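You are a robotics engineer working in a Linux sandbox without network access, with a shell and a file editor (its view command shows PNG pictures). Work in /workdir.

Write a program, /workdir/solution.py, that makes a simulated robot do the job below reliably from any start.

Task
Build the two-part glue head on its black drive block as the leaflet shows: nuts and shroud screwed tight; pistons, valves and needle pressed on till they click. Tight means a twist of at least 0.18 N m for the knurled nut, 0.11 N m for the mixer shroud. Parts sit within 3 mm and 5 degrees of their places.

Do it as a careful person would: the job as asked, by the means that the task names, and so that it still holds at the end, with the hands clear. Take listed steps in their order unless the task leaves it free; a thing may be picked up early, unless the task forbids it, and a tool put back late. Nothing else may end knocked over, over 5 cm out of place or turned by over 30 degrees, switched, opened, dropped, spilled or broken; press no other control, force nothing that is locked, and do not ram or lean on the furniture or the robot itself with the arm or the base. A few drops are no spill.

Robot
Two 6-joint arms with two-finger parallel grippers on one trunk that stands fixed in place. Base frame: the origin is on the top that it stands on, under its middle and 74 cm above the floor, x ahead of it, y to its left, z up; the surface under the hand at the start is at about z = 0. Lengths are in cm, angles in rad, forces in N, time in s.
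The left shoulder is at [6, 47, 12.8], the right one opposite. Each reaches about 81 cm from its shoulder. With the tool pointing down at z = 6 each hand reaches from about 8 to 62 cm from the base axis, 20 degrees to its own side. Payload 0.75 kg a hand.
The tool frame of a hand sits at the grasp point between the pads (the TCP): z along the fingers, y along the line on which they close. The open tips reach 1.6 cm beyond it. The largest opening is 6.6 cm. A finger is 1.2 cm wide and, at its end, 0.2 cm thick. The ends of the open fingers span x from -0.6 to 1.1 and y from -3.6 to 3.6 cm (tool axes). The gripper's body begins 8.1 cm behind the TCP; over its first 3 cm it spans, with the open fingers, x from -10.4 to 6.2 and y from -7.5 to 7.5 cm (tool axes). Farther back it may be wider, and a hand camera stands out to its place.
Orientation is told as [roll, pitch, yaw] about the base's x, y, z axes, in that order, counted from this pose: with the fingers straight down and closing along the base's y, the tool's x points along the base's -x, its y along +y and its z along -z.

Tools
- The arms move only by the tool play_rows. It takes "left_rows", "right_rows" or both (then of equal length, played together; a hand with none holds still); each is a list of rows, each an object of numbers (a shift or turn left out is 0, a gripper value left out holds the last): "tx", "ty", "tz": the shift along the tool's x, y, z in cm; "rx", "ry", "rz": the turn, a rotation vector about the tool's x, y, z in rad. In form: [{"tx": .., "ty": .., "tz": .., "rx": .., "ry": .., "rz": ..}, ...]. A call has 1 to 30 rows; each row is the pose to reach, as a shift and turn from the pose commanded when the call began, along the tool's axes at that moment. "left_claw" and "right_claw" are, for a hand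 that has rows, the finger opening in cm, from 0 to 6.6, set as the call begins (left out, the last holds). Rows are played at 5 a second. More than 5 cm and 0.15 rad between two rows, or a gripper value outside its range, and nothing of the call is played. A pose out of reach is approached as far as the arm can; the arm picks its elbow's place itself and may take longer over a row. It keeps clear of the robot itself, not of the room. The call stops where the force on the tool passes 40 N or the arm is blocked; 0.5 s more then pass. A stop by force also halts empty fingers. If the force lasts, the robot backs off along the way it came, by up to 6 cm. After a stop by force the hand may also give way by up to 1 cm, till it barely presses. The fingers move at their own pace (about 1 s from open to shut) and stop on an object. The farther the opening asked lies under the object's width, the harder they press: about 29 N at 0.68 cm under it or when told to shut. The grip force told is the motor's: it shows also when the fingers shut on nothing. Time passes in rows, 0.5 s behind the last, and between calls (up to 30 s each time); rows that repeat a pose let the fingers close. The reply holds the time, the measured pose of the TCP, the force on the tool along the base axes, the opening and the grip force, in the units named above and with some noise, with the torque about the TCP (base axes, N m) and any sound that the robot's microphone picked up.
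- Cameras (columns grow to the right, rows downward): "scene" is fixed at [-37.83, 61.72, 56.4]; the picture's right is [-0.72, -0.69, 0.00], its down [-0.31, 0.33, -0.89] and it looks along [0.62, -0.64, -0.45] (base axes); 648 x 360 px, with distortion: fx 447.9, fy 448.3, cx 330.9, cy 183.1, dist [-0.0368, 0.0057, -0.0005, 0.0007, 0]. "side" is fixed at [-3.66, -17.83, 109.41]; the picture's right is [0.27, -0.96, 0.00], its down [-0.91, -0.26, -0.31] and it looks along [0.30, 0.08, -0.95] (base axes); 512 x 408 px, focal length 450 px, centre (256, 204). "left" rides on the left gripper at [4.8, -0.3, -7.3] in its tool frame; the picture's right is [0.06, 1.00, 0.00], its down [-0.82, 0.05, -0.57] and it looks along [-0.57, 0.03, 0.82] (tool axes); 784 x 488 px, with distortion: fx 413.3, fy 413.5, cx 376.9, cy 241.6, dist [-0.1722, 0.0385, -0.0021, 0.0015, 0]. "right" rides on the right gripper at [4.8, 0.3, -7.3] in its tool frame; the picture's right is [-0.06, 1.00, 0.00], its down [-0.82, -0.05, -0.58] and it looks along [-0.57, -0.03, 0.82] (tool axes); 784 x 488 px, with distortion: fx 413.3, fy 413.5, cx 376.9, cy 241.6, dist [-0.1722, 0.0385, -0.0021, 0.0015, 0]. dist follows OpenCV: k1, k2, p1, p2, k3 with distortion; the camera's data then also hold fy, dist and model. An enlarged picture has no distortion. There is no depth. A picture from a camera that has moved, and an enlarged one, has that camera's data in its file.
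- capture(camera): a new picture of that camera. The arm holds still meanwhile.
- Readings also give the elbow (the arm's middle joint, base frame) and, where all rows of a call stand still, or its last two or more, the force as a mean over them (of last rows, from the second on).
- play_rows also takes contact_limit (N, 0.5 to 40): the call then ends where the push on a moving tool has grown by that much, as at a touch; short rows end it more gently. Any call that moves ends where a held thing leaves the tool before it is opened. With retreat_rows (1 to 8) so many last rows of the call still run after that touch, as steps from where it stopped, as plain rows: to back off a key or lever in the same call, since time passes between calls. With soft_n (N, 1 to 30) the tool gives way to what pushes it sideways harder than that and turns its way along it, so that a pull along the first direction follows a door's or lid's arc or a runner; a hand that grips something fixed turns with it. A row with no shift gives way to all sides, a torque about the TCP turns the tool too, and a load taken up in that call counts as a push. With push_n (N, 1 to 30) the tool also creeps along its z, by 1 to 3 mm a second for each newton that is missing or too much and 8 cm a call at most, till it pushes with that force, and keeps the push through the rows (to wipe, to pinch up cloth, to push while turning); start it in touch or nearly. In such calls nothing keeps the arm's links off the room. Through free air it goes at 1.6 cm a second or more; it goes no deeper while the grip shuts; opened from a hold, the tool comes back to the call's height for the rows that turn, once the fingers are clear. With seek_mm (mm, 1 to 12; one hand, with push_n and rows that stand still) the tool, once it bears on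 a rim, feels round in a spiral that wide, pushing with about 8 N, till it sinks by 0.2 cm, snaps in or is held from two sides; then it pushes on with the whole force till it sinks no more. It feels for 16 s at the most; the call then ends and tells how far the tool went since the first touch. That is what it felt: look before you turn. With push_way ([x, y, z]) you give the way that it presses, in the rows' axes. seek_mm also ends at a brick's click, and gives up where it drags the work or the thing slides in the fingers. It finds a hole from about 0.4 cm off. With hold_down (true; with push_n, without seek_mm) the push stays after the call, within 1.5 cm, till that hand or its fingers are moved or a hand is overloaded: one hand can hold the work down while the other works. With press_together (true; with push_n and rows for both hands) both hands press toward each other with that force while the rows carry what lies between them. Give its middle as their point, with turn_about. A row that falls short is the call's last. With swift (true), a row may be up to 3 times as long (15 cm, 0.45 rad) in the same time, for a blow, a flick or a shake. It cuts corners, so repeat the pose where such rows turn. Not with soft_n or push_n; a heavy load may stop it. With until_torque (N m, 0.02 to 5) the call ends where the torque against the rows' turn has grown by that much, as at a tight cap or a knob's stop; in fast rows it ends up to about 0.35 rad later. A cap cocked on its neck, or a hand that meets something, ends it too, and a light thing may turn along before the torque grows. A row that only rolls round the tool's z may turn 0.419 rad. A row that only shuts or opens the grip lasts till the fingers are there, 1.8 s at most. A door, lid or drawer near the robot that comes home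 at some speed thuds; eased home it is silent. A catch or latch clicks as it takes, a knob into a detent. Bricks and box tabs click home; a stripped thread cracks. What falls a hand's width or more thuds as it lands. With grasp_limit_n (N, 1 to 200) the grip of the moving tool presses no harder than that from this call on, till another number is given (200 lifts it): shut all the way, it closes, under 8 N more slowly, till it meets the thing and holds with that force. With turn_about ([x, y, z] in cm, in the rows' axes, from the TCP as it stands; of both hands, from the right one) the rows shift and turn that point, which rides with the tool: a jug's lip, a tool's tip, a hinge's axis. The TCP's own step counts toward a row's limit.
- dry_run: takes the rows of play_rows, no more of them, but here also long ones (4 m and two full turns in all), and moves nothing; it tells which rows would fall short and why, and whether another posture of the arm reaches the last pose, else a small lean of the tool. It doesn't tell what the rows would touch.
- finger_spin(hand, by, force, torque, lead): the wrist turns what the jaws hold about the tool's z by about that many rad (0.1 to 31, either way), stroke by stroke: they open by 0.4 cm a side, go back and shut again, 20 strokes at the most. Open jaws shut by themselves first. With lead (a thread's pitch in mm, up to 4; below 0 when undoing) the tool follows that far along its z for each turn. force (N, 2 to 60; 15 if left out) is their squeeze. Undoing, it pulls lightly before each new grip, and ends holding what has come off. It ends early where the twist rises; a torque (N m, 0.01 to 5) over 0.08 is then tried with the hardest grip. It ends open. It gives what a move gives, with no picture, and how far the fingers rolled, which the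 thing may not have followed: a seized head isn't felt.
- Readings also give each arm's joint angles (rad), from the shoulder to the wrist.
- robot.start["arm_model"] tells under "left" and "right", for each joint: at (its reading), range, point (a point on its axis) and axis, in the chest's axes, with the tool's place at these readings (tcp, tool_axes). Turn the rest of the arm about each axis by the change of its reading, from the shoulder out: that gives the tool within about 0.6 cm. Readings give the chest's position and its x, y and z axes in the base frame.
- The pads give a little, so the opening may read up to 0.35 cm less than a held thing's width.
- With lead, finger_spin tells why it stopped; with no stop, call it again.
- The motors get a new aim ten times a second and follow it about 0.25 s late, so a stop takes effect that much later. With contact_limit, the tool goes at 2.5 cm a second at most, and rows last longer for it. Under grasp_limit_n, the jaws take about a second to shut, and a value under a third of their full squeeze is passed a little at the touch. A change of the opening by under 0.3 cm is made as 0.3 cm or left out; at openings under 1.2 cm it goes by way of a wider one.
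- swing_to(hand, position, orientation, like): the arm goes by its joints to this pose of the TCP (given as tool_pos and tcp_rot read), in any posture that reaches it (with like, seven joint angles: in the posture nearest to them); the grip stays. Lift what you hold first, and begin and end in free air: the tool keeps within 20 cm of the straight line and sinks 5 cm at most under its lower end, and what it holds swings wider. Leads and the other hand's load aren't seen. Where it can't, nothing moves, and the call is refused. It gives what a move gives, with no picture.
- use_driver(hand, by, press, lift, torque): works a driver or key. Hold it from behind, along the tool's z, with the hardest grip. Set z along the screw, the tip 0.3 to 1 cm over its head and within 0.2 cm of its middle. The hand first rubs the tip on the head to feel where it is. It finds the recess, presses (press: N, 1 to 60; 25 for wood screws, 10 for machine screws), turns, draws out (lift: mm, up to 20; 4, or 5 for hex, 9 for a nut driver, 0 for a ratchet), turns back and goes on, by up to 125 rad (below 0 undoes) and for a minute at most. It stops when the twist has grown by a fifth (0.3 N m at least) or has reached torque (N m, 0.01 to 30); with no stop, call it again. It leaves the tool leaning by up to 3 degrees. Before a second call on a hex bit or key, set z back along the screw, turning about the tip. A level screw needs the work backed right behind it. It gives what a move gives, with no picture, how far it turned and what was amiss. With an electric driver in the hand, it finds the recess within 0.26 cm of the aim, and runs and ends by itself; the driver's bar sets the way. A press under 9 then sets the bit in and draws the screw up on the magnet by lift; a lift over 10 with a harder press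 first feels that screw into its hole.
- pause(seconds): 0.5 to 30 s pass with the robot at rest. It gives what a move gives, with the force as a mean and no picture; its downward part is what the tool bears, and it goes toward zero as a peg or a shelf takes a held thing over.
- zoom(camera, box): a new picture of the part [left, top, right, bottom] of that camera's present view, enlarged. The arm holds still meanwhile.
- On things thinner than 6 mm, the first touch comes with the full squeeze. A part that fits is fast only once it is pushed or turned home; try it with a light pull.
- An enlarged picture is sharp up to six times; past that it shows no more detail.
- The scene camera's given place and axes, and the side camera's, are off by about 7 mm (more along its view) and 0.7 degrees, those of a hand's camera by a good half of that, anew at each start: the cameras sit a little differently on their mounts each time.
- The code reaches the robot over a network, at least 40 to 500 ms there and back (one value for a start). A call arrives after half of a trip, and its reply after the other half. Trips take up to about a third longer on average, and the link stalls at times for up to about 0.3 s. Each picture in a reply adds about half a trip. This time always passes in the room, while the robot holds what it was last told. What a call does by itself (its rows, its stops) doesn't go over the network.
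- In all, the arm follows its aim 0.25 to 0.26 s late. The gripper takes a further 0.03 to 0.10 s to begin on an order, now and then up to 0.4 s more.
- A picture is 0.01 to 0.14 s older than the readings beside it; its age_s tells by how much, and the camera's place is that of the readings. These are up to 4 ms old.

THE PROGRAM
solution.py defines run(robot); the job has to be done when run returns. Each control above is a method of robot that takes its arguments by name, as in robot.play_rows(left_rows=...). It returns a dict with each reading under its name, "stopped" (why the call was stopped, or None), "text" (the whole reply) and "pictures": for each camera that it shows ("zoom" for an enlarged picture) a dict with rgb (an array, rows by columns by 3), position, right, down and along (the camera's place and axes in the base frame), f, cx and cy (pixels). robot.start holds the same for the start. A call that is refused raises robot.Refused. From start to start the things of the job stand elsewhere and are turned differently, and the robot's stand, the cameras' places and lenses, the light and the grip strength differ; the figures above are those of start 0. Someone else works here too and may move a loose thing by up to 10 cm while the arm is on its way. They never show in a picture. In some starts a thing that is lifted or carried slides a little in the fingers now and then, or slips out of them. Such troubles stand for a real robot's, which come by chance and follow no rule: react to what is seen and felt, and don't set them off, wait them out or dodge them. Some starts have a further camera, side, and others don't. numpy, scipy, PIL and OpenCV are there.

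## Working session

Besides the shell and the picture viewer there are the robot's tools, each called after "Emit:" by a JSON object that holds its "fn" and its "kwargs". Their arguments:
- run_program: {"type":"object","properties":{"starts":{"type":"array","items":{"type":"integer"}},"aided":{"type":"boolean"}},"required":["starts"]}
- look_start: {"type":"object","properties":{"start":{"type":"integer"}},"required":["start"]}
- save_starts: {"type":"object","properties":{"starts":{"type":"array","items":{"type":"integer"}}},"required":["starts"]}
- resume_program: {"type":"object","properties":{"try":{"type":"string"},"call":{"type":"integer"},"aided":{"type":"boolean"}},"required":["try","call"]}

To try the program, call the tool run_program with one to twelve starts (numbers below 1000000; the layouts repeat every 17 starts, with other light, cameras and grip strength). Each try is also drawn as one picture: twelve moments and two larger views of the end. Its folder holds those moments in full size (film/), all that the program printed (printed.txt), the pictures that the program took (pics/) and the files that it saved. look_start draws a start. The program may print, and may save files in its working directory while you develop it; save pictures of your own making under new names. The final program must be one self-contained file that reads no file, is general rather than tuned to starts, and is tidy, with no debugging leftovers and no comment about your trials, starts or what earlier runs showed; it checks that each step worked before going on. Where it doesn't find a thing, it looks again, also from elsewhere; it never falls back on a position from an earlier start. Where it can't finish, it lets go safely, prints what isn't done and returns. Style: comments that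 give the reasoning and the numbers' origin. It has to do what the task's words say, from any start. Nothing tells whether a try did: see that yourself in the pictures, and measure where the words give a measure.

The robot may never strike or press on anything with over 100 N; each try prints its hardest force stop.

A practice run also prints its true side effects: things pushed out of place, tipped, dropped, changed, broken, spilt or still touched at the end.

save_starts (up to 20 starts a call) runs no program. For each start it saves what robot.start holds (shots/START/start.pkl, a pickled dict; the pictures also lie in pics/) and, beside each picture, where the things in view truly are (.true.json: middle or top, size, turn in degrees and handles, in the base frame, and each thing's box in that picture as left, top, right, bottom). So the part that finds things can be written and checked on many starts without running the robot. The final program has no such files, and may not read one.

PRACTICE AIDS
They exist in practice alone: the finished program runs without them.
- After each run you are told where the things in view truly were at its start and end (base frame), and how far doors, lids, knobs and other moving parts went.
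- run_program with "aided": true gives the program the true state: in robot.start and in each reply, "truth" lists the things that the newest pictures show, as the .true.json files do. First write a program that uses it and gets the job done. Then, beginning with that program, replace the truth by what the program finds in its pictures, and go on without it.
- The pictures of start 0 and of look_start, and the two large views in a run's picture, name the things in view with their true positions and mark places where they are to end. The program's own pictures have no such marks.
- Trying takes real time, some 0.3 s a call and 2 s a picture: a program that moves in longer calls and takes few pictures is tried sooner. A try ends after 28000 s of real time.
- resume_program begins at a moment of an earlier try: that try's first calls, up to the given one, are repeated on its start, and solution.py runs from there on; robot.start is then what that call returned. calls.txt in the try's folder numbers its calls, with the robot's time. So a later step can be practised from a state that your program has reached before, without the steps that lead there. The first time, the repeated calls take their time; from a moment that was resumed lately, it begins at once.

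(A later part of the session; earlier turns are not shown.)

```bash
cd /workdir; cat src/70_handling.py src/75_screwing.py src/80_job.py
```

```text
# ---------------------------------------------------------------- handling a part

HOVER = 1.3   # how high a part's foot stops over its seat's mouth while it is measured


class Lost(Trouble):
    """A part is not where it was thought to be."""


def widest(arm, room, tool, width):
    """The opening that leaves most room on both sides of the fingers at this tool pose."""
    openings = np.minimum(width + np.array([SPARE, 1.2, 2.]), OPEN)
    clear = room.clearance(arm, np.tile(arm.solve(tool), (3, 1)), openings)
    return openings[np.argmax(np.minimum(clear, (openings - width) / 2) + 1e-3 * openings)]


def lookout(arm, room, above, part, opening):
    """A posture at or behind the pose above a part, from which the camera has the part well in its picture."""
    for back in 0, 2, 4, 7:
        tool = above @ pose(-back * Z)
        x, y, z = carry(inverse(tool @ arm.mount), part.middle)
        q = arm.solve(tool)
        if abs(y / z) < .36 and joint_room(q) > 0 and (not back or room.clearance(arm, q, opening)[0] > .5):
            return q
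    return arm.solve(above)


class Hand:
    """One arm at work on one part, from taking it to letting it go."""

    def __init__(self, cell, part, plan):
        self.cell, self.part, self.plan, self.arm = cell, part, plan, plan.arm
        self.held = None   # the part's pose in the tool's frame
        self.room = cell.room(part)

    def take(self):
        """Takes a last look at the part, grips and lifts it.  Tells False if the plan no longer fits its place."""
        cell, arm, part, plan = self.cell, self.arm, self.part, self.plan
        tool = plan.start @ plan.grasp.pose
        opening = widest(arm, self.room, tool, plan.grasp.width)
        cell.park(cell.other(arm))
        cell.travel(arm, lookout(arm, self.room, shifted(tool, Z * plan.lift), part, opening), opening)
        view = cell.picture(arm)
        fit = settle(part, [view], cell.known(part), .25)
        log('before', part, fit, view)  # DEV
        if fit.quality < .35:
            raise Lost('it is not where it was')
        moved, part.pose = fit.pose @ inverse(part.pose), fit.pose
        plan.start, before, tool = moved @ plan.start, tool, moved @ tool
        if np.linalg.norm(gap(tool, before) * np.repeat([1, 3], 3)) > .8:
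            return False
        if np.linalg.norm(arm.miss(tool, np.zeros(3))[:2]) > .6:
            arm.slide(shifted(tool, Z * plan.lift))
        arm.creep(tool, .08)
        arm.grip(0, 5, grasp_limit_n=200)
        log('gripped', part, arm, tool)  # DEV
        if not -.45 < arm.opening - plan.grasp.width < .2 + plan.grasp.makeshift * 0 and not (plan.grasp.makeshift and arm.opening > .8):
            self.let_go(opening, plan.lift)
            raise Lost('the fingers did not shut on it')
        self.held, self.width = inverse(arm.tool()) @ plan.start, arm.opening
        arm.slide(shifted(tool, Z * plan.lift), 2)
        return True

    def holds(self):
        return self.held is not None and self.arm.opening > min(self.width - .3, .5 * self.width)

    def bring(self, where, height):
        """Carries the part to above a place, and sees there how it now sits in the fingers.  Gives the view."""
        arm = self.arm
        self.cell.travel(arm, arm.solve(shifted(where @ inverse(self.held), Z * height)), holding=(self.part, self.held))
        if not self.holds():
            raise Lost('it slipped out of the fingers')
        view = self.cell.picture(arm)
        # Between the pads it can shift, and swivel about the line on which they close.
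        pinch = pose(carry(view.tool @ self.held, Z * self.part.kind.hold), view.tool[:3, :3])
        fit = Fit(Thing(self.part.kind, view.tool @ self.held), [view], pinch, [.25, .05, .25, .03, .12, .03], starts=48)
        log('in hand', self.part, fit, view)  # DEV
        if fit.quality < .3:
            raise Trouble('it is not seen in the fingers')
        self.held = inverse(view.tool) @ fit.pose
        return view

    def tool_for(self, where):
        """The tool pose that puts the part at a place."""
        tool = where @ inverse(self.held)
        q = self.arm.solve(tool)
        if joint_room(q) < -.03 or self.room.clearance(self.arm, q, self.arm.opening)[0] < -.3:
            raise Trouble('it has turned too far in the fingers')
        return tool

    def let_go(self, opening, rise):
        arm, self.held = self.arm, None
        arm.relax()
        arm.grip(opening, 3)
        arm.slide(shifted(arm.tool(), Z * rise), 2)

    def leave(self, rise):
        """Lets go of the part where it is."""
        self.part.pose = self.arm.tool() @ self.held
        self.let_go(widest(self.arm, self.room, self.arm.tool(), self.plan.grasp.width), rise)

    def set_down(self, where, rise):
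        self.bring(where, 2.)
        tool = where @ inverse(self.held)
        self.arm.creep(tool, .1, self.held[:3, 3])
        self.leave(rise)
        self.part.pose = where

    def insert(self, step, anchor, attempt):
        """Brings the part over its seat, and feeds it in.  The seat is measured in the same picture as the part."""
        arm, part, seat = self.arm, self.part, self.plan.goal
        view = self.bring(seat, step.entry + HOVER)
        others = self.cell.known(part) + [Thing(part.kind, view.tool @ self.held)]
        fit = Fit(anchor, [view], view.pose, [.1, .1, .1, .004, .004, .004], others)
        log('anchor', anchor, fit, view)  # DEV
        if fit.quality > GOOD_FIT - .1:
            seat = fit.pose @ inverse(anchor.pose) @ seat
        # After a miss, aim a little aside: the same measurement would miss in the same way.
        aside = about(2, 2.4 * attempt)[:, 0] * .06 * np.sqrt(max(attempt - 1, 0))
        goal, foot = self.tool_for(shifted(seat, aside)), self.held[:3, 3]
        arm.clicked = False
        arm.creep(shifted(goal, Z * (step.entry + .12)), .035, foot)
        log('entry', part, arm, goal, foot)  # DEV

        def height():
            return -arm.miss(goal, foot)[2]

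        # A soft arm that is sent 6 mm on presses with a few newtons only, if the part stands on a rim.
        for level in np.linspace(max(step.entry - .6, step.rest), step.rest, 1 + int(step.entry / 2)):
            arm.follow(arm.line(shifted(goal, Z * level), .38), .4, free=False)
            log('down', part, arm, goal, foot)  # DEV
            if height() > level + .3 and not arm.clicked:
                arm.press(8, goal, foot)
                log('shove', part, arm, goal, foot)  # DEV
                if height() > max(level + .3, step.entry - .25) and not arm.clicked:
                    raise Trouble('it did not go in')
        for force in step.forces:
            if arm.clicked or not step.clicks and height() < step.rest + .12:
                break
            arm.press(force, goal, foot)
            log('press %d' % force, part, arm, goal, foot)  # DEV
        if not arm.clicked if step.clicks else height() > step.rest + .3:
            raise Trouble('it did not go home')
        self.leave(self.plan.rise - step.entry * 0)
        part.pose = shifted(self.plan.goal, Z * step.rest)
# ---------------------------------------------------------------- screwing

STROKE = 5.5   # rad: nearly the whole range of the last joint


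def screwing_posture(cell, part, step):
    """The arm and tool pose for turning a part: as upright as reach allows, with the last joint wound back."""
    room, choices = cell.room(part), []
    for arm in cell.arms:
        for lean in 0, .05, .1, .15, .2, .26:
            tilt = about(2, np.arange(0, 6.28, .4)) @ about(1, lean)
            tools = pose(carry(part.pose, Z * step.turn_at), tilt @ TOOL_DOWN) @ pose(-Z)
            q = arm.solve(np.array([shifted(tools, Z * up) for up in (0, 4)]))
            q[..., 5] = 0
            for spare, posture in zip(joint_room(q).min(0), q[0]):
                choices.append((20 * lean + np.maximum(1 - spare / .08, 0) + 1e3 * (spare < 0)
                                + 2 * max(1.1 - posture[2], 0), arm, posture))
    for cost, arm, posture in sorted(choices, key=lambda choice: np.nan_to_num(choice[0], nan=1e4)):
        sweep = posture + np.outer(np.linspace(-STROKE / 2, STROKE / 2, 14) * arm.chain.mirror, np.eye(6)[5])
        if cost < 100 and room.clearance(arm, sweep, part.kind.width + 1).min() > 0:
            return arm, arm.tool(sweep[0])
    raise Trouble('no hand can turn it')


def twist(arm):
    """The torque with which the hand tightens."""
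    return -arm.torque @ arm.tool()[:3, 2]


def screw(cell, part, step):
    """Runs a part down its thread with a light grip, stroke by stroke, and tightens it with a firm one."""
    arm, tool = screwing_posture(cell, part, step)
    opening, rise = part.kind.width + 1, part.kind.height - step.turn_at + 2.5
    cell.park(cell.other(arm))
    cell.travel(arm, arm.solve(shifted(tool, Z * rise)), opening)
    view = cell.picture(arm)
    fit = Fit(part, [view], pose(part.pose[:3, 3]), [.12, .12, .15, .03, .03, 1e-3], cell.known(part))
    log('to screw', part, fit, view)  # DEV
    if fit.quality < .3:
        raise Lost('it is not on its thread')
    tool = shifted(tool, (Thing(part.kind, fit.pose).middle - part.middle) * [1, 1, 0])
    arm.creep(tool, .06)

    def wind_back(to):
        arm.roll(to - arm.chain.mirror * arm.q[5], opening, 3)

    turned, tight = 0., False
    for _ in range(int(step.turns * 2 * np.pi / STROKE) + 6):
        before = arm.q[5]
        seated = not arm.roll(STROKE, 0, 5, until_torque=.07, grasp_limit_n=14)
        turned += abs(arm.q[5] - before)
        log('stroke', part, arm, tool, turned)  # DEV
        if abs(arm.opening - part.kind.width) > .4:
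            break
        if seated:
            arm.relax()
            wind_back(-1.5)
            arm.roll(.1)
            free = twist(arm)
            arm.grip(0, 4, grasp_limit_n=200)
            for _ in range(14):
                arm.roll(.06)
                log('twist', part, arm, tool, free)  # DEV
                tight = twist(arm) > step.torque
                if tight:
                    break
            arm.relax()
        if tight:
            break
        wind_back(-STROKE / 2)
    arm.grip(opening, 3)
    arm.slide(shifted(arm.tool(), Z * rise), 2)
    if not tight:
        raise Trouble('it did not get tight')
    part.pose = shifted(part.pose, -Z * step.rest)
# ---------------------------------------------------------------- the job

class Step:
    """One part's seat in the block's frame, and how deep it goes in after the first touch (entry)."""

    def __init__(self, kind, y, z, entry, clicks=False, rest=0., turns=0., turn_at=0., torque=0.):
        self.kind, self.seat, self.entry, self.clicks = kind, pose([0, y, z]), entry, clicks
        self.rest, self.turns, self.turn_at, self.torque = rest, turns, turn_at, torque
        self.forces = (8, 12, 16, 20, 24, 28) if clicks else (7,) if turns else (7, 11, 15)


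STEPS = [Step(LARGE_PISTON, 2.1, 4.6, 1., True), Step(SMALL_PISTON, -2.1, 4.6, 1., True),
         Step(RESIN_BARREL, 2.1, 3.4, 3.), Step(HARDENER_BARREL, -2.1, 3.4, 3.), Step(MANIFOLD, 0, 7.9, 3.2),
         *[Step(NUT, y, 10.4, 1.2, rest=.6, turns=6.1, turn_at=1.1, torque=.3) for y in (6.4, -6.4)],
         *[Step(VALVE, y, 8.8, 1.6, True) for y in (2.9, -2.9)],
         Step(MIXER, 0, 12.96, .94), Step(SHROUD, 0, 12.13, 7.6, rest=.5, turns=3., turn_at=3.2, torque=.2),
         Step(NEEDLE, 0, 18.8, .9, True)]


class Job:
    def __init__(self, robot):
        self.cell, self.parts, self.done = Cell(robot), {}, []

    def seat(self, step):
        return self.cell.block.pose @ step.seat

    def prepare(self):
        cell = self.cell
        cell.survey()
        for step in STEPS:   # of two parts that are alike, the one farther left goes to the left seat
            self.parts[step] = max((thing for thing in cell.known(*self.parts.values()) if thing.kind is step.kind),
                                   key=lambda thing: thing.middle[1])

    def make_way(self, step):
        """Moves a part to a free place if it would be hard to get at once the steps before it are done."""
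        cell, part = self.cell, self.parts[step]
        earlier = STEPS[:STEPS.index(step)]
        built = [Thing(other.kind, self.seat(other)) for other in earlier]
        fixed = cell.known(*self.parts.values()) + cell.keep_out
        then, bare = (Station(cell.arms, Room(things), proper_grasps(part.kind), part.kind, part.pose).costs.min()
                      for things in (fixed + built, fixed))
        if earlier and then > min(bare + 3, 8):
            self.persist(step, lambda: self.move(step, Room(cell.known(part) + cell.keep_out + built)))

    def move(self, step, later=None):
        """Takes a part one leg towards its seat.  Tells whether that was the last leg."""
        cell, part = self.cell, self.parts[step]
        plan = Carry(cell.arms, cell.room(part), part.kind, part.pose, self.seat(step), step.entry + HOVER, later)
        log('plan', part, plan)  # DEV
        if np.isinf(plan.cost):
            raise Trouble('no hand can take it')
        hand = Hand(cell, part, plan)
        try:
            if not hand.take():
                return False
            if not plan.to_seat:
                hand.set_down(plan.goal, plan.rise)
                return later is not None
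            anchor = cell.block if step.kind not in (VALVE, MIXER, SHROUD, NEEDLE) else next(thing for thing in cell.things if thing.kind is MANIFOLD)
            for attempt in range(3):
                try:
                    hand.insert(step, anchor, attempt)
                    return True
                except Trouble as why:
                    log('trouble', why)  # DEV
                    if attempt == 2 or not hand.holds():
                        raise
                    hand.arm.relax()
                    hand.arm.slide(shifted(plan.goal @ inverse(hand.held), Z * (step.entry + HOVER)))
        except Trouble:
            if hand.holds():
                hand.arm.relax()
                hand.arm.slide(shifted(hand.arm.tool(), Z * (step.entry + HOVER)))
                hand.set_down(plan.start, plan.lift)
            elif hand.held is not None:
                part.pose = hand.arm.tool() @ hand.held
                raise Lost('it slipped out of the fingers')
            raise

    def persist(self, step, action):
        """Repeats an action till it tells that it is finished, finding its part again if need be."""
        part, troubles = self.parts[step], 0
        for _ in range(14):
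            try:
                if action():
                    return
            except Trouble as why:
                log('trouble', why)  # DEV
                troubles += 1
                if troubles > MAX_TROUBLES:
                    raise Trouble(f'{part.kind.name}: {why}')
                if isinstance(why, Lost):
                    self.cell.find_again(part, part.middle)
        raise Trouble(f'{part.kind.name}: it does not get to its seat')

    def build(self):
        self.prepare()
        log('surveyed', self)  # DEV
        for step in STEPS:
            self.make_way(step)
        for step in STEPS:
            self.persist(step, lambda: self.move(step))
            if step.turns:
                screw(self.cell, self.parts[step], step)
            log('done', self, step)  # DEV
            self.done.append(step)


MAX_TROUBLES = 5


def run(robot):
    job = Job(robot)
    try:
        job.build()
    except Trouble as why:
        print(f'Stopped: {why}.')
        print('Not done:', ', '.join(step.kind.name for step in STEPS if step not in job.done))
    job.cell.park(*job.cell.arms)
```

```bash
cd /workdir; cat src/50_view.py src/55_fit.py src/56_find.py src/58_calibrate.py
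```

```text
# ---------------------------------------------------------------- pictures

# What one shut finger and its carriage cover, as seen from the camera; triangulated, in the tool's frame.
FINGER_OUTLINE = np.array([[.8, 0, 1.7], [2.1, 2.2, -3.6], [2.3, 8, -3.6], [-3.4, 8, -6.5], [-3.4, .8, -6.5],
                           [-.3, 0, 1.75], [.8, 0, 1.7]])


class View:
    """A picture of a hand's camera, with the posture in which it was taken."""

    def __init__(self, arm, picture):
        self.arm, self.opening = arm, arm.opening
        axes = Rotation.from_matrix(np.column_stack([picture[name] for name in ('right', 'down', 'along')]))
        self.q = arm.chain.solve(pose(picture['position'], axes.as_matrix()) @ inverse(arm.told_mount))
        self.rgb = cv2.GaussianBlur(np.ascontiguousarray(picture['rgb'], np.uint8), (0, 0), .7)
        self.focal = np.array([picture['f'], picture.get('fy') or picture['f']], np.float32)
        self.centre = np.array([picture['cx'], picture['cy']], np.float32)
        self.lens = [float(k) for k in picture.get('dist', [0] * 4)][:4]
        self.colours = None
        self.place()

    def place(self):
        """Works out where the camera was and what the fingers cover, by the arm's present calibration."""
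        self.tool = self.arm.tool(self.q)
        self.pose = self.tool @ self.arm.mount
        self.free = np.ones(self.rgb.shape[:2], np.uint8)
        outline = np.linspace(FINGER_OUTLINE[:-1], FINGER_OUTLINE[1:], 8, axis=1).reshape(-1, 3) + Y * self.opening / 2
        for sign in 1, -1:
            cv2.fillPoly(self.free, [self.pixels(carry(self.tool, outline * [1, sign, 1])).astype(np.int32)], 0)
        self.free = cv2.erode(self.free, np.ones((11, 11), np.uint8))

    def pixels(self, points):
        """Where points of the base frame show.  Those behind the camera land far outside the picture."""
        x, y, z = np.moveaxis(carry(inverse(self.pose).astype(points.dtype), points), -1, 0)
        z = np.maximum(z, .3 * np.hypot(x, y) + 1e-3)
        x, y = x / z, y / z
        k1, k2, p1, p2 = self.lens
        rr = x * x + y * y
        grow = 1 + rr * (k1 + k2 * rr) + 2 * (p1 * y + p2 * x)
        return np.stack([x * grow + p2 * rr, y * grow + p1 * rr], -1) * self.focal + self.centre

    def shows(self, points):
        """Which points are in the picture and not behind a finger.  Between the pads nothing is."""
        pixels = self.pixels(points)
        between = np.abs(carry(inverse(self.tool), points)[..., 1]) < self.opening / 2 + .25
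        inside = (np.abs(pixels - np.divide(self.rgb.shape[1::-1], 2)) < np.divide(self.rgb.shape[1::-1], 2) - 4).all(-1)
        return inside & (between | (pick(self.free, pixels, 0) > 0))

    def edge_peaks(self, pixels, normals, reach):
        """The strongest edges that cross each normal: their distances along it, and strengths from 0 to 1."""
        steps = np.arange(-reach - 2, reach + 3)
        lines = pixels[:, None] + steps[:, None] * normals[:, None]
        profile = sum(cv2.remap(self.rgb, (lines + aside * normals[:, None, ::-1] * [1, -1]).astype(np.float32), None,
                                cv2.INTER_LINEAR, borderMode=cv2.BORDER_REPLICATE) / 3 for aside in (-1.5, 0, 1.5))
        slope = np.linalg.norm(profile[:, 2:] - profile[:, :-2], axis=2)
        before, at, after = slope[:, :-2], slope[:, 1:-1], slope[:, 2:]
        offsets = steps[2:-2] + np.clip((before - after) / np.minimum(2 * (before - 2 * at + after), -1e-6), -.5, .5)
        contrast = (at > before) * (at >= after) * at / (profile[:, 2:-2].mean(2) + 40)
        best = np.argsort(-contrast, axis=1)[:, :7]
        contrast = np.take_along_axis(contrast, best, 1)
        return np.take_along_axis(offsets, best, 1), contrast ** 2 / (contrast ** 2 + .18 ** 2)

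    def unexplained(self, known):
        """The colour of each pixel, or UNKNOWN where a finger or a known thing accounts for it."""
        if self.colours is None:
            self.colours = colours_of(self.rgb)
        colours = np.where(self.free > 0, self.colours, UNKNOWN).astype(np.uint8)
        for thing in known:
            covered = np.zeros_like(colours)
            for centre, half, r in thing.kind.prisms:
                rim = circle(centre, r + .15)[0] if r else rectangle(centre, X * (half[0] + .3), Y * (half[1] + .3))[0]
                points = carry(thing.pose, np.linspace(rim - Z * half[2], rim + Z * half[2], 2 + int(half[2] / 2)))
                points = points[(points - self.pose[:3, 3]) @ self.pose[:3, 2] > 1]
                if len(points):
                    cv2.fillConvexPoly(covered, cv2.convexHull(self.pixels(points).astype(np.int32)), 1)
            own = np.zeros(UNKNOWN + 1, bool)
            own[[PALE, DARK] + [colour for _, *colours in thing.kind.paint for colour in [*colours[0], *colours[1]]]] = True
            colours[(covered > 0) & own[colours]] = UNKNOWN
        return colours


def pick(image, pixels, outside):
    """The values of an image at pixels."""
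    column, row = np.moveaxis((pixels + 1.5).astype(np.int32), -1, 0)
    framed = cv2.copyMakeBorder(image, 1, 1, 1, 1, cv2.BORDER_CONSTANT, value=outside)
    return framed[np.clip(row, 0, len(framed) - 1), np.clip(column, 0, framed.shape[1] - 1)]


# Logarithms of red over green and of blue over green, less the mat's own, which takes out the colour cast.
HUES = {MAT: (0, 0), PALE: (.52, .06), BLUE: (.1, .45), RED: (1.15, .05), ORANGE: (1.05, -.4),
        YELLOW: (.62, -.5), GREEN: (-.3, -.27)}


def colours_of(rgb):
    """Names the colour of each pixel.  Greys are pale or dark by comparison with the mat."""
    light = np.log(rgb + np.float32(10))
    r, g, b = (some := light[::5, ::5].reshape(-1, 3)).T
    usual = np.log([[60., 100, 93]] * 100)   # counts only if hardly any mat is in view
    light -= np.median(np.r_[some[(g - r > .2) & (np.abs(g - b - .08) < .25)], usual], axis=0)
    red, blue = light[..., 0] - light[..., 1], light[..., 2] - light[..., 1]
    colours = np.array(list(HUES), np.uint8)[np.argmin([(red - u) ** 2 + 3 * (blue - v) ** 2 for u, v in HUES.values()], 0)]
    colours[(colours == PALE) & (light.mean(2) < .27)] = DARK
    return colours


def viewpoints(arm, room, target, distances, slant=.6):
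    """Postures in which the camera sees the target just beyond the fingertips, from many sides."""
    side, tilt, spin, far = np.random.default_rng(0).random((4, 600))
    R = about(2, 6.28 * side) @ about(1, slant * np.sqrt(tilt)) @ about(2, 6.28 * spin) @ about(0, np.pi)
    eyes = target - R[:, :, 2] * np.interp(far, [0, 1], distances)[:, None]
    postures = arm.solve(pose(eyes, R @ about(0, -.1)) @ inverse(arm.mount))
    postures = postures[(joint_room(postures) > .05) & (np.abs(postures[:, [3, 5]]) < [1.3, 1.7]).all(1)]
    return postures[room.clearance(arm, postures, OPEN) > 2.5]
# ---------------------------------------------------------------- measuring a thing

class Fit:
    """Lays a thing's edges onto those in the pictures.

    The thing may shift along, and turn about, the axes of `frame`; `play` is how far it is expected to,
    for each of the six.  Gives the pose, the share of its edges that were found (quality), how much
    of them was in view (amount), and how well the six are then known (information).
    """

    def __init__(self, thing, views, frame, play, others=(), starts=16):
        self.thing, self.frame, self.play = thing, frame, np.array(play, float)
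        self.pose, self.quality, self.amount, self.information = thing.pose, 0., 0., np.zeros((6, 6))
        self.others = [other for other in others if other is not thing]
        u = np.random.default_rng(0).normal(size=(starts, 6)) * (np.arange(starts) > 0)[:, None]
        at = np.zeros(6)
        # Edges draw the model from ever less far.  The first round is run from many places at once.
        for reach, shares in (2.8, (.45, .35, .25, .18, .12, .08, .05, 0)), (.4, (.1, .05, 0, 0)), (0, (0, 0, 0)):
            seen = [found for view in views for found in self.sample(view, at, reach)]
            if not seen:
                return
            J, weight, offsets, strength = (np.concatenate(column) for column in zip(*seen))
            for share in shares:
                blur = np.hypot(share * np.linalg.norm(J, axis=1), 1.)
                apart = offsets - ((u - at) @ J.T)[..., None]
                pull = strength * np.exp(-.5 * (apart / blur[:, None]) ** 2)
                total = pull.sum(2)
                trust = weight / (total + .15) / blur ** 2
                information = np.einsum('si,ij,ik->sjk', trust * total, J, J, optimize=True)
                u = u + np.linalg.solve(information + np.eye(6), ((trust * (pull * apart).sum(2)) @ J - u)[..., None])[..., 0]
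            found = np.minimum(total, 1) @ weight
            best = np.argmax(found - .25 * (u ** 2).sum(1))
            at, u = u[best], u[[best]]
        self.pose, self.amount, self.quality = self.moved(at), weight.sum(), found[0] / weight.sum()
        self.motion, self.information = at * self.play, information[0] / np.outer(self.play, self.play)

    def moved(self, u):
        step = u * self.play
        return self.frame @ pose(step[..., :3], turn(step[..., 3:])) @ inverse(self.frame) @ self.thing.pose

    def sample(self, view, u, reach):
        """For the edge samples that a view shows: how they move with u, their weights, and the edges near."""
        T, eye, kind = self.moved(u), view.pose[:3, 3], self.thing.kind
        points, steps, weight = kind.edges(carry(inverse(T), eye))
        seen = np.flatnonzero(view.shows(carry(T, points)))
        for other in [Thing(kind, T)] + self.others:
            sight = unit(carry(T, Z * kind.height / 2) - eye)
            if len(seen) and np.linalg.norm(np.cross(other.middle - eye, sight)) < kind.radius + other.kind.radius:
                to_other = inverse(other.pose)
                seen = seen[~other.kind.hides(carry(to_other, eye), carry(to_other @ T, points[seen]))]
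        if len(seen) < 5:
            return []
        points, steps, weight = points[seen], steps[seen], weight[seen]
        pixels = view.pixels(carry(T, points))
        along = (view.pixels(carry(T, points + steps * .1)) - pixels) * 10
        normals = unit(along[:, ::-1] * [1, -1])
        J = ((view.pixels(carry(self.moved(u + .01 * np.eye(6)), points)) - pixels) * normals).sum(2).T * 100
        # Samples less than 8 pixels apart tell much the same.
        weight = weight * np.minimum(np.linalg.norm(along, axis=1) / 8, 1)
        return [(J, weight, *view.edge_peaks(pixels, normals, int(min(reach * np.linalg.norm(J, axis=1).max(), 45)) + 4))]
# ---------------------------------------------------------------- finding a thing

@functools.lru_cache(maxsize=None)
def template(kind, attitude):
    """Points by turns just under a resting thing's top and on the table round it, and what each colour counts there.

    Gives the thing's pose too; its hold lies over the origin.
    """
    rest = resting(kind, [0, 0], 0, attitude)
    rest = shifted(rest, carry(rest, Z * kind.hold) * [-1, -1, 0])
    solid, rims = Room([Thing(kind, rest, 0)]), carry(rest, kind.rims[:, 0])
    random = np.random.default_rng(0)
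    inside = random.uniform(rims.min(0), rims.max(0), (20000, 3))
    inside = inside[(solid.distance(inside) < -.12) & (solid.distance(inside + .45 * Z) > -.12)]
    ground = random.uniform(rims.min(0) - 2, rims.max(0) + 2, (6000, 3)) * [1, 1, 0]
    off = solid.distance(ground[:, None] + np.outer(np.linspace(0, min(rims[:, 2].max(), 5), 15), Z)).min(1)
    ground = ground[np.abs(off - .4 - .03 * kind.radius) < .15]
    ground = ground[~kind.hides(carry(inverse(rest), 500 * Z), carry(inverse(rest), ground))]
    points = np.stack([some[scattered(some, 32, some.mean(0)[None])] for some in (inside, ground)], 1).reshape(-1, 3)
    counts = np.zeros((len(points), UNKNOWN + 1), np.float32)
    for row, height in zip(counts[::2], carry(inverse(rest), points[::2])[:, 2]):
        _, own, allowed = next(coat for coat in kind.paint if height <= coat[0])
        row[:UNKNOWN], row[list(allowed)], row[own] = -1, .3, 1
    counts[1::2, MAT] = 1
    counts[1::2, [colour for _, own, _ in kind.paint for colour in own]] = -1
    return rest, points.astype(np.float32), counts


def colour_scores(kind, attitude, places, views, colours, count):
    """How well the colours in the views fit the template's first points at each of these level poses."""
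    _, points, counts = template(kind, attitude)
    points = carry(places, points[:count])
    total, known = np.zeros((2, len(places)))
    for view, image in zip(views, colours):
        near = (np.abs(view.pixels(points[:, 0]) - view.centre) < view.centre + 15 * kind.radius).all(1)
        seen = pick(image, view.pixels(points[near]), UNKNOWN)
        total[near] += counts[np.arange(count), seen].sum(1)
        known[near] += (seen != UNKNOWN).sum(1)
    return total / (known + count)


def floor_under(places, known):
    """The height of the table, or of the flat top of a known thing, at these places."""
    heights = np.zeros(len(places))
    for thing in known:
        if thing.pose[2, 2] > .99:
            local = np.abs(carry(inverse(thing.pose), places * [1, 1, 0]))
            for hx, hy, _, top, _ in thing.kind.boxes:
                heights = np.maximum(heights, (local[:, 0] < hx) * (local[:, 1] < hy) * (top + thing.pose[2, 3]))
    return heights


def guesses(kind, attitude, views, colours, known, count, table=0.):
    """The resting poses that fit the colours best, no two alike."""
    rest, points, _ = template(kind, attitude)
    step, hold = max(.3, .06 * kind.radius), carry(rest, Z * kind.hold)
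    cells = np.mgrid[-3:52:step, -52:52:step, :1].reshape(3, -1).T
    cells[:, 2] = table + floor_under(cells, known)
    # Only where the hold shows about its own colour in most views is it worth trying the whole template.
    own = next(coat for coat in kind.paint if kind.hold <= coat[0])[1]
    votes = np.zeros(len(cells))
    for view, image in zip(views, colours):
        size = int(max(kind.width, .5) * .6 * view.focal[0] / view.pose[2, 3]) | 1
        vote = np.where(cv2.dilate(np.isin(image, own).astype(np.uint8), np.ones((size, size))), 2, image == UNKNOWN)
        votes += pick(vote.astype(np.uint8), view.pixels((cells + hold).astype(np.float32)), 1) - 1.
    cells = cells[np.argsort(-votes)[:min((votes > 0).sum(), 4000)]]
    cells = cells[Room(known).distance(cells + hold) > 0]
    turns = min(int(5 * np.hypot(*points[:, :2].T).max() / step), 72) if attitude == LYING or kind.boxes else 1
    if not len(cells):
        return []
    places = pose(cells[:, None], about(2, np.arange(turns) * 2 * np.pi / turns)).reshape(-1, 4, 4).astype(np.float32)
    for tried, kept in (12, 8000), (32, 1000), (64, 1000):   # more and more points on fewer and fewer places
        scores = np.concatenate([colour_scores(kind, attitude, part, views, colours, tried)
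                                 for part in np.array_split(places, 1 + len(places) * tried // 100000)])
        best = np.argsort(-scores)[:kept]
        places = places[best]
    places, found = places[scores[best] > .6 * scores.max()].astype(float), []
    while len(places) and len(found) < count:
        found.append(places[0] @ rest)
        apart = np.linalg.norm(carry(places, points[:12]) - carry(places[0], points[:12]), axis=2).max(1)
        places = places[apart > .6 + .2 * kind.radius]
    return found


def lettering(thing, views):
    """From 1 if the views show the blue A and the red B where the pose has them, to -1 if swapped."""
    votes = [0]
    for view in views:
        for points, normal, sign in thing.kind.labels:
            points = carry(thing.pose, points)
            if unit(view.pose[:3, 3] - points[0]) @ thing.pose[:3, :3] @ normal > .25:
                seen = pick(view.unexplained([]), view.pixels(points), UNKNOWN)
                votes += list(sign * ((seen == BLUE) * 1. - (seen == RED))[seen != UNKNOWN])
    return np.mean(votes)


def settle(thing, views, known, doubt=.3):
    """Fits a thing that rests on something, and is known to about `doubt` cm."""
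    kind = thing.kind
    heading = min(1.5 * doubt / kind.radius, .3)
    if is_lying(thing.pose) and kind is not LEAFLET:   # it may lie with one end on something
        frame = pose(thing.middle, about(2, np.arctan2(thing.pose[1, 2], thing.pose[0, 2])))
        return Fit(thing, views, frame, [doubt, doubt, .12, 1e-3, .05, heading], known)
    return Fit(thing, views, pose(thing.middle), [doubt, doubt, .04, .002, .002, heading if kind.boxes else 1e-3], known)


def likeness(thing, views, colours):
    """How well the colours on a resting thing and round it fit the views: the worse of the two, up to 1."""
    attitude = LYING if is_lying(thing.pose) else STANDING if thing.pose[2, 2] > 0 else UPSIDE_DOWN
    rest, points, counts = template(thing.kind, attitude)
    axis = 2 if attitude == LYING else 0
    R = about(2, np.arctan2(*thing.pose[1::-1, axis]) - np.arctan2(*rest[1::-1, axis]))
    points = thing.middle + (points - Thing(thing.kind, rest).middle) @ R.T
    to_thing, total, known = inverse(thing.pose), np.zeros(2), np.zeros(2)
    for view, image in zip(views, colours):
        seen = pick(image, view.pixels(points), UNKNOWN)
        seen[1::2][thing.kind.hides(carry(to_thing, view.pose[:3, 3]), carry(to_thing, points[1::2]))] = UNKNOWN
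        total += counts[np.arange(len(points)), seen].reshape(-1, 2).sum(0)
        known += (seen != UNKNOWN).reshape(-1, 2).sum(0)
    return (total / (known + [6, 2])).min()


def find(kind, views, known, attitudes=(STANDING, LYING)):
    """Fits of the places at which a thing of this kind may be, each with a score, the best first."""
    colours, fits = [view.unexplained(known) for view in views], []
    for attitude in attitudes:
        for where in guesses(kind, attitude, views, colours, known, 4):
            fit = settle(Thing(kind, where), views, known, .15 + .04 * kind.radius)
            found = Thing(kind, fit.pose)
            fit.colour = likeness(found, views, colours)
            fit.score = .5 * fit.colour + fit.quality + .5 * lettering(found, views)
            fits.append(fit)
    return sorted(fits, key=lambda fit: -fit.score)
# ---------------------------------------------------------------- calibration
# The hands lie degrees from where they are read, mostly because each joint's reading is off by a fixed
# amount.  Things that stand still, seen from many sides, tell these errors and how the cameras sit.

# The usual size of each of a chain's errors, then of the shift and the turn of the camera on its mount.
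USUAL_ERRORS = np.repeat([.03, .15, .2, .004, .25, .005], [6, 2, 3, 3, 3, 3])


def calibrate(sightings):
    """Sets the arms' errors and the things' places, from pairs of a view and a fit in its camera's frame."""
    views, fits = zip(*sightings)
    arms, things = list({view.arm: 0 for view in views}), list({fit.thing: 0 for fit in fits})
    owner, shown = np.array([[arms.index(view.arm), things.index(fit.thing)] for view, fit in sightings]).T
    q, places = np.array([view.q for view in views]), np.array([thing.pose for thing in things])
    seen = inverse(np.array([fit.pose for fit in fits])) @ np.array([fit.frame for fit in fits])
    # A fit is half as good as its edges claim; the arm repeats its model to 0.3 mm and 1.5 mrad.
    scatter = 4 * np.linalg.inv([fit.information + 1e-3 * np.eye(6) for fit in fits])
    roots = np.linalg.cholesky(np.linalg.inv(scatter + np.diag(np.repeat([.03, .0015], 3) ** 2)))
    usual = np.r_[np.tile(USUAL_ERRORS, len(arms)), np.tile([3, 3, .1], len(things))]

    def misfits(x):
        own, moves = np.split(x * usual, [len(USUAL_ERRORS) * len(arms)])
        cameras, moves = np.empty_like(seen), moves.reshape(-1, 3)
        for i, (arm, errors) in enumerate(zip(arms, np.split(own, len(arms)))):
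            arm.true, arm.mount = Chain(arm.side, errors[:14]), arm.told_mount @ pose(errors[14:17], turn(errors[17:]))
            cameras[owner == i] = arm.tool(q[owner == i]) @ arm.mount
        now = pose(places[:, :3, 3] + moves * [1, 1, 0], about(2, moves[:, 2]) @ places[:, :3, :3])
        for thing, where in zip(things, now):
            thing.pose = where
        left = inverse(cameras) @ now[shown] @ seen
        return np.einsum('ij,ijk->ik', np.c_[left[:, :3, 3], turn_of(left)], roots)

    x, trust = np.zeros(len(usual)), np.ones((len(fits), 1))
    for _ in range(5):   # Gauss-Newton; a view whose fit went astray counts less each time
        misfit = (trust * misfits(x)).ravel()
        J = np.array([(trust * misfits(x + step)).ravel() - misfit for step in 1e-4 * np.eye(len(x))]) * 1e4
        x -= np.linalg.solve(J @ J.T + np.eye(len(x)), J @ misfit + x)
        sizes = np.linalg.norm(misfits(x), axis=1)
        trust = 1 / np.hypot(1, (sizes[:, None] / max(2.5, 1.5 * np.median(sizes))) ** 2)
    return sizes
```

```bash
cd /workdir; cat src/60_cell.py exp/dev.py exp/v1.py dev/ev.py dev/ed.py; ls runs | tail -20
```

```text
# ---------------------------------------------------------------- the work cell

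def slab(x0, x1, top):
    return Thing(Kind('slab', boxes=[((x1 - x0) / 2, 60, 0, top, 0)]), pose([(x0 + x1) / 2, 0, 0]))


# Until things are found the hands stay above whatever may be there: the tie rods are 11.6 cm high, the
# leaflet at the back 26.5.  Bins and boxes stand in a row behind the work area.
UNSEEN, STORES = [slab(0, 56, 13), slab(43, 70, 27)], [slab(51.5, 70, 9)]
# Big and gaudy things are looked for first, so that they can't be taken for the small and pale ones.
TO_FIND = [LEAFLET, PEG_BOARD, MANIFOLD, RESIN_BARREL, HARDENER_BARREL, NUT, NUT, VALVE, VALVE, SHROUD,
           LARGE_PISTON, SMALL_PISTON, MIXER, NEEDLE]
# Seen from 37 cm, these spots cover one arm's half of the table about twice over.
SURVEY_SPOTS = np.array([[40, 11, 0], [24, 11, 0], [8, 11, 0], [8, 34, 0], [24, 34, 0], [40, 34, 0.]])
# A right fit finds over half of a thing's edges and has a score near 1; wrong ones stay well under that.
GOOD_FIT, LIKELY, SURE = .45, .75, .95


class Cell:
    """The two arms, and what is known of the things on the table."""

    def __init__(self, robot):
        self.robot, self.block = robot, None
        self.arms = [Arm(robot, side) for side in ('left', 'right')]
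        self.things = [Thing(POST, pose())] + [Thing(STAND, pose([6, y, 0])) for y in (47, -47)]
        self.keep_out = UNSEEN
        self.random = np.random.default_rng(0)

    def known(self, *without):
        return [thing for thing in self.things if thing not in without]

    def room(self, *without):
        return Room(self.known(*without) + self.keep_out)

    def travel(self, arm, goal, opening=OPEN, holding=None):
        """Takes a hand to a posture.  holding: the part in its fingers, and the part's pose in the tool's frame."""
        if joint_room(goal) < -.03:
            raise Trouble('out of reach')
        if holding:
            part, held = holding
            balls = part.kind.balls()
            path = self.room(part).route(arm, goal, arm.opening, np.c_[carry(held, balls[:, :3]), balls[:, 3]])
        else:
            path = self.room().route(arm, goal, max(opening, arm.opening))
        if not arm.follow(path, claw=None if holding else opening):
            raise Trouble('the hand was stopped on its way')

    def park(self, *arms):
        """Takes hands aside, out of the other one's way and sight."""
        for arm in arms:
            aside = pose([30, -42 * arm.chain.mirror, 28], TOOL_DOWN)
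            if np.linalg.norm(gap(aside, arm.tool())[:3]) > 8:
                self.travel(arm, arm.solve(aside), arm.claw)

    def other(self, arm):
        return self.arms[arm is self.arms[0]]

    def picture(self, arm):
        view = View(arm, self.robot.capture(camera=arm.side)['pictures'][arm.side])
        log('picture', arm, view)  # DEV
        arm.q = view.q
        return view

    def look_from(self, arm, posture):
        self.park(self.other(arm))
        self.travel(arm, posture)
        return self.picture(arm)

    def look_at(self, target, distances, arms=None, whim=0.):
        """A picture from nearly above a place, with little travel.  With whim, from another side each time."""
        room, choices = Room(self.things + UNSEEN), []
        for farther in 0, 8, 16:
            for arm in arms or self.arms:
                postures = viewpoints(arm, room, target, np.add(distances, farther), .5 + farther / 40)
                steep = -(arm.tool(postures) @ arm.mount)[:, 2, 2]
                costs = np.linalg.norm((postures - arm.q) * JOINT_LEVERS, axis=1) / 30 - 6 * steep
                choices += [(cost + whim * self.random.random(), arm, q) for cost, q in zip(costs, postures)]
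            if choices:
                return self.look_from(*min(choices, key=lambda choice: choice[0])[1:])
        raise Trouble('no hand can look at that place')

    def spot_block(self, view):
        """Fits the block in a picture from an arm whose errors aren't known, so that the table seems off by 3 cm."""
        colours = [view.unexplained([])]
        fits = [Fit(Thing(BLOCK, where), [view], pose(carry(where, 2 * Z), view.pose[:3, :3]),
                    [.4, .4, 1.5, .05, .05, .05], starts=32)
                for table in (0, -3, 3) for where in guesses(BLOCK, STANDING, [view], colours, [], 4, table)
                if where[0, 0] > 0]   # it is bolted down with its letters towards the robot
        if fits:
            best = max(fits, key=lambda fit: fit.quality * fit.amount ** .5)
            return Fit(Thing(BLOCK, best.pose), [view], view.pose, [.2, .2, .5, .005, .005, .01])

    def calibrate_arm(self, arm, sightings):
        """Looks at the block from afar, then from postures as unlike as can be.  Gives the views and their fits."""
        for attempt in range(5):
            view = self.look_at(np.array([22., 0, 3]), (38, 44), [arm], whim=attempt)
            fit = self.spot_block(view)
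            log('first', fit)  # DEV
            if not fit or fit.quality < GOOD_FIT + .05 or fit.amount < 100:
                continue
            level = pose(fit.pose[:3, 3] * [1, 1, 0], about(2, turn_of(fit.pose)[2]))
            block = fit.thing = self.block or Thing(BLOCK, level)
            own = [(view, fit)]
            calibrate(sightings + own)
            postures = viewpoints(arm, self.room(), carry(block.pose, 4 * Z), (20, 28), .9)
            weights = np.array([3, 2, 2, 1, 1, .6])
            postures = list(postures[scattered(postures * weights, 6, [arm.q * weights])])
            while postures:
                view = self.look_from(arm, postures.pop(np.abs(np.array(postures) - arm.q).max(1).argmin()))
                fit = Fit(block, [view], view.pose, np.repeat([1.2, .05], 3) / (1 + len(own)), starts=48)
                log('cal', fit)  # DEV
                if fit.quality > GOOD_FIT:
                    own.append((view, fit))
                    calibrate(sightings + own)
            if len(own) > 4:
                self.block = block
                return own
        raise Trouble('the drive block was not found')

    def recalibrate(self, views, landmarks):
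        """Calibrates the arms anew with every good sighting of these level things."""
        sightings = []
        for view in views:
            view.place()
            for thing in landmarks:
                fit = Fit(thing, [view], view.pose, [.2, .2, .2, .005, .005, .005], self.things, starts=8)
                if fit.amount > .6 * thing.kind.radius + 6 and fit.quality > GOOD_FIT + .03:
                    sightings.append((view, fit))
        misfits = calibrate(sightings)
        log('recal', misfits)  # DEV
        for view in views:
            view.place()

    def search(self, kind, views, spots, attitudes, known):
        """Finds a thing in the views.  Takes a close look where in doubt, and looks at the spots if it is not there."""
        spots, examined = list(spots), []
        while True:
            fits = find(kind, views, known, attitudes) if views else []
            log('find', kind, fits)  # DEV
            rivals = [fit for fit in fits if fit.score > max(fits[0].score - .15, LIKELY - .2)]
            places = [Thing(kind, fit.pose).middle for fit in rivals]
            clear = rivals and rivals[0].score > SURE and np.ptp(places, axis=0).max() < 2
            doubtful = [place for place in places if all(np.linalg.norm(place - other) > 4 for other in examined)]
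            if doubtful and not clear and kind.radius < 8.5 and len(examined) < 6:
                examined.append(doubtful[0])
                views.append(self.look_at(doubtful[0], (19, 24)))
            elif rivals and rivals[0].score > LIKELY:
                return rivals[0].pose
            elif spots:
                views.append(self.look_at(spots.pop(0), (30, 38), whim=2.))
            else:
                return None

    def survey(self):
        """Calibrates the arms, and finds the block, the parts and what stands in the way."""
        sightings, views = [], []
        for arm in self.arms:
            sightings += self.calibrate_arm(arm, sightings)
            views += [self.look_at(spot * [1, -arm.chain.mirror, 1], (34, 40), [arm]) for spot in SURVEY_SPOTS]
        self.things.append(self.block)
        close = [view for view, _ in sightings]
        self.recalibrate(close + views, [self.block])
        for kind in TO_FIND:
            attitudes = [LYING] if kind is LEAFLET else [STANDING] if kind is PEG_BOARD else [STANDING, LYING]
            where = self.search(kind, views, self.everywhere() * (kind is not PEG_BOARD), attitudes, self.things)
            if where is not None:
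                self.things.append(Thing(kind, where, 1. if kind is LEAFLET else .25))
            elif kind is not PEG_BOARD:
                raise Trouble(f'the {kind.name} was not found')
        # Things that stand on the table tie the calibration down far from the block.
        loose = [thing for thing in self.things if thing.kind in TO_FIND]
        landmarks = [thing for thing in loose if thing.pose[2, 2] > .99 and thing.pose[2, 3] < .3]
        for thing in landmarks:
            thing.pose = pose(thing.pose[:3, 3] * [1, 1, 0], about(2, turn_of(thing.pose)[2]))
        self.recalibrate(close + views, [self.block] + landmarks)
        for thing in loose:
            if thing not in landmarks:
                thing.pose = settle(thing, views, self.things, .15).pose
        self.keep_out = STORES

    def everywhere(self, near=np.zeros(3)):
        """The spots that cover the table, the nearest first."""
        return sorted(np.r_[SURVEY_SPOTS, SURVEY_SPOTS * [1, -1, 1]], key=lambda spot: np.linalg.norm(spot - near))

    def find_again(self, part, near):
        """Finds a part that was moved or has fallen, and is likely to be near a place."""
        around = near * [1, 1, 0] + np.array([[0, 0, 0], [6, 6, 0], [6, -6, 0], [-6, -6, 0], [-6, 6, 0]])
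        where = self.search(part.kind, [], list(around) + self.everywhere(near), [STANDING, LYING, UPSIDE_DOWN],
                            self.known(part))
        if where is None:
            raise Trouble(f'the {part.kind.name} is lost')
        part.pose = where
# development logging (appended to the program while developing)
import sys,time,traceback,pickle,os
np.set_printoptions(precision=2,suppress=True,linewidth=220)
class Rec:
    def __init__(s,robot): s.r=robot; s.start=robot.start; s.Refused=robot.Refused; s.n=0; s.truth=[]; s.clock=0; s.calls=[]
    def __getattr__(s,name):
        def f(**k):
            r=getattr(s.r,name)(**k); s.n+=1; s.clock=r.get('clock',s.clock)
            if name in('capture','zoom'): s.truth=r.get('truth') or []; s.npic=s.n
            s.calls.append((name,k,{a:b for a,b in r.items() if a not in('pictures','truth','text')}))
            x=[l[:110] for l in r['text'].split('\n') if 'heard' in l or 'stopped' in l or 'out of reach' in l]
            if x and 'torque grew' not in x[0]: out('   !',*x)
            return r
        return f
LOG=None; REC=None; JOB=None; EVENTS=[]; SUMMARY=[]
def out(*a):
    print(REC.n if REC else 0,*a,file=LOG,flush=True)
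def aligned():
    B=JOB.cell.block.pose; b=B[:2,3]; N=np.array([min((14.5,19.5,24.5),key=lambda x:abs(x-b[0])),min((-8,-3,2,7),key=lambda y:abs(y-b[1])),0]); return B@pose(-N)
def truth_of(kind,where):
    t=[o for o in REC.truth if o['name']==kind.name]
    if not t or JOB.cell.block is None: return None,None
    m=Thing(kind,where).middle; A=aligned(); o=min(t,key=lambda o:np.linalg.norm(carry(A,o['centre'])-m)); return m-carry(A,o['centre']),o
def versus(kind,where):
    e,o=truth_of(kind,where)
    return '' if o is None else 'err %s tilt %.0f/%s'%(e,np.degrees(np.arccos(where[2,2])),o['tilt'])
def state(view):
    a=view.arm; return dict(n=view.n,side=a.side,q=view.q,opening=view.opening,true=(a.true.offsets,a.true.upper,a.true.fore,a.true.shoulder),mount=a.mount,things=[(t.kind.name,t.pose) for t in JOB.cell.things],truth=view.truth)
def lean_of(G): return np.degrees(np.arccos(-G[2,2]))*np.sign(G[2,0]+1e-9)
def log(what,*a):
    if what=='picture':
        arm,view=a; view.n=REC.n; view.truth=REC.truth; d=gap(arm.tool(view.q),arm.tool()); EVENTS.append(('picture',state(view),d))
    elif what in('first','cal'): out(what,a[0] and 'q %.2f a %.0f'%(a[0].quality,a[0].amount))
    elif what=='recal': out(what,len(a[0]),np.percentile(a[0],[50,90,100]))
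    elif what=='find': out(what,a[0].name,'; '.join('%s z%.1f c%.2f q%.2f s%.2f'%(Thing(a[0],f.pose).middle[:2],f.pose[2,2],f.colour,f.quality,f.score) for f in a[1][:2]))
    elif what=='surveyed': out('surveyed at',REC.clock,'block',a[0].cell.block.pose[:2,3],'cpu %.0f'%time.process_time())
    elif what=='plan':
        part,c=a; out('PLAN',part.kind.name,part.middle,c.arm.side,'lean %.0f'%lean_of(c.grasp.pose),'*'*c.grasp.makeshift,'cost %.1f (%.1f %.1f)'%(c.cost,*c.c),'seat' if c.to_seat else ('stand' if c.goal[2,2]>.7 else 'lay',c.goal[:2,3]))
    elif what in('before','in hand','anchor','to screw','seated'):
        part,fit,view=a; m=getattr(fit,'motion',np.zeros(6)); col=getattr(fit,'colour',None)
        out(' ',what,'q %.2f a %.0f'%(fit.quality,fit.amount),m[:3],np.degrees(m[3:]).round(1),versus(part.kind,fit.pose),'' if col is None else 'c %.2f'%col)
        EVENTS.append((what,state(view),dict(kind=part.kind.name,prior=fit.thing.pose,pose=fit.pose,frame=fit.frame,play=fit.play,quality=fit.quality,others=[(t.kind.name,t.pose) for t in fit.others])))
    elif what=='gripped': part,arm,tool=a; out('  gripped',arm.opening,gap(arm.tool(),tool)[:3],'F',arm.force)
    elif what in('stroke','twist'): part,arm,tool,x=a; out('   ',what,'%.2f tw %.2f'%(x,twist(arm)),gap(arm.tool(),tool)[:3],arm.opening)
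    elif what=='trouble': out('TROUBLE',repr(a[0])); SUMMARY.append('%d:%s'%(REC.n,str(a[0])[:28]))
    elif what=='done': out('DONE',a[1].kind.name,REC.clock)
    elif len(a)==4 and isinstance(a[1],Arm):
        part,arm,goal,foot=a; m=-arm.miss(goal,foot); out('   ',what,m[:3],np.degrees(m[3:5]).round(1),'F',arm.force.round(0),arm.opening,'CLICK'*arm.clicked)
    else: out(what,*a)
_run,_Job=run,Job
class Job(_Job):
    def __init__(s,robot):
        global JOB; JOB=s; _Job.__init__(s,robot)
def run(robot):
    global LOG,REC
    LOG=open('log.txt','w'); REC=Rec(robot)
    try: _run(REC)
    except Exception: traceback.print_exc(file=LOG); SUMMARY.append(traceback.format_exc()[-200:])
    finally:
        pickle.dump((EVENTS,REC.calls),open('events.pkl','wb')); LOG.flush()
        print('done',len(JOB.done),'calls',REC.n,'cpu %.0f'%time.process_time(),'|'.join(SUMMARY)[:400])
_S=list(STEPS); STEPS[:]=[_S[4],_S[7],_S[8]]; MAX_TROUBLES=1
"""offline access to a run's events and pictures"""
from sv import *
import os
KINDS.update({k.name:k for k in(BLOCK,POST,STAND)})
class Run:
    def __init__(s,name):
        s.d=glob.glob(f'/workdir/runs/{name}')[0]; s.E,s.calls=pickle.load(open(s.d+'/events.pkl','rb'))
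        fs=sorted((f for f in glob.glob(s.d+'/pics/*.png') if not os.path.basename(f).startswith('000')),key=lambda f:int(os.path.basename(f).split('_')[0]))
        s.files=dict(zip([i+1 for i,c in enumerate(s.calls) if c[0] in('capture','zoom')],fs))
    def event(s,n,what=None): return [e for e in s.E if e[1]['n']==n and (what is None or e[0]==what)][-1]
    def view(s,n,cal=None):
        st=s.event(n)[1]; c=st if cal is None else [e[1] for e in s.E if e[1]['side']==st['side'] and e[1]['n']>=cal][0]
        a=mkarms(0)[st['side']]; a.true=Chain(a.side); a.true.offsets,a.true.upper,a.true.fore,a.true.shoulder=c['true']; a.mount=c['mount']
        v=loadview(a,s.files[n],st['opening']); v.things=[Thing(KINDS[k],p) for k,p in st['things']]; v.truth=st['truth']; return v
    def show(s,n,k=1,what=None,box=None,key='pose'):
        v=s.view(n); T=[Thing(KINDS[e[2]['kind']],e[2][key]) for e in s.E if e[1]['n']==n and e[0]!='picture' and (what is None or e[0]==what)]
        im=draw(v,T,k=k); cv2.putText(im,str(n),(5,20),0,.7,(255,0,255),2)
        return im if box is None else im[int(box[1]*k):int(box[3]*k),int(box[0]*k):int(box[2]*k)]
if __name__=='__main__':
    r=Run(sys.argv[1]); mont([r.show(int(n)) for n in sys.argv[4:]],'/tmp/a.png',int(sys.argv[2]),float(sys.argv[3]))
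def sub(f,a,b):
    f='/workdir/'+(f if '/' in f else [x for x in __import__('os').listdir('/workdir/src') if f in x][0].join(['src/','']))
    s=open(f).read(); assert s.count(a)==1,(f,a,s.count(a)); open(f,'w').write(s.replace(a,b))
020_start1
021_start1
022_start1
023_start0
023_start1
023_start10
023_start11
023_start2
023_start3
023_start4
023_start5
023_start6
023_start7
023_start8
023_start9
024_start1
024_start3
025_start12
025_start4
025_start7
```

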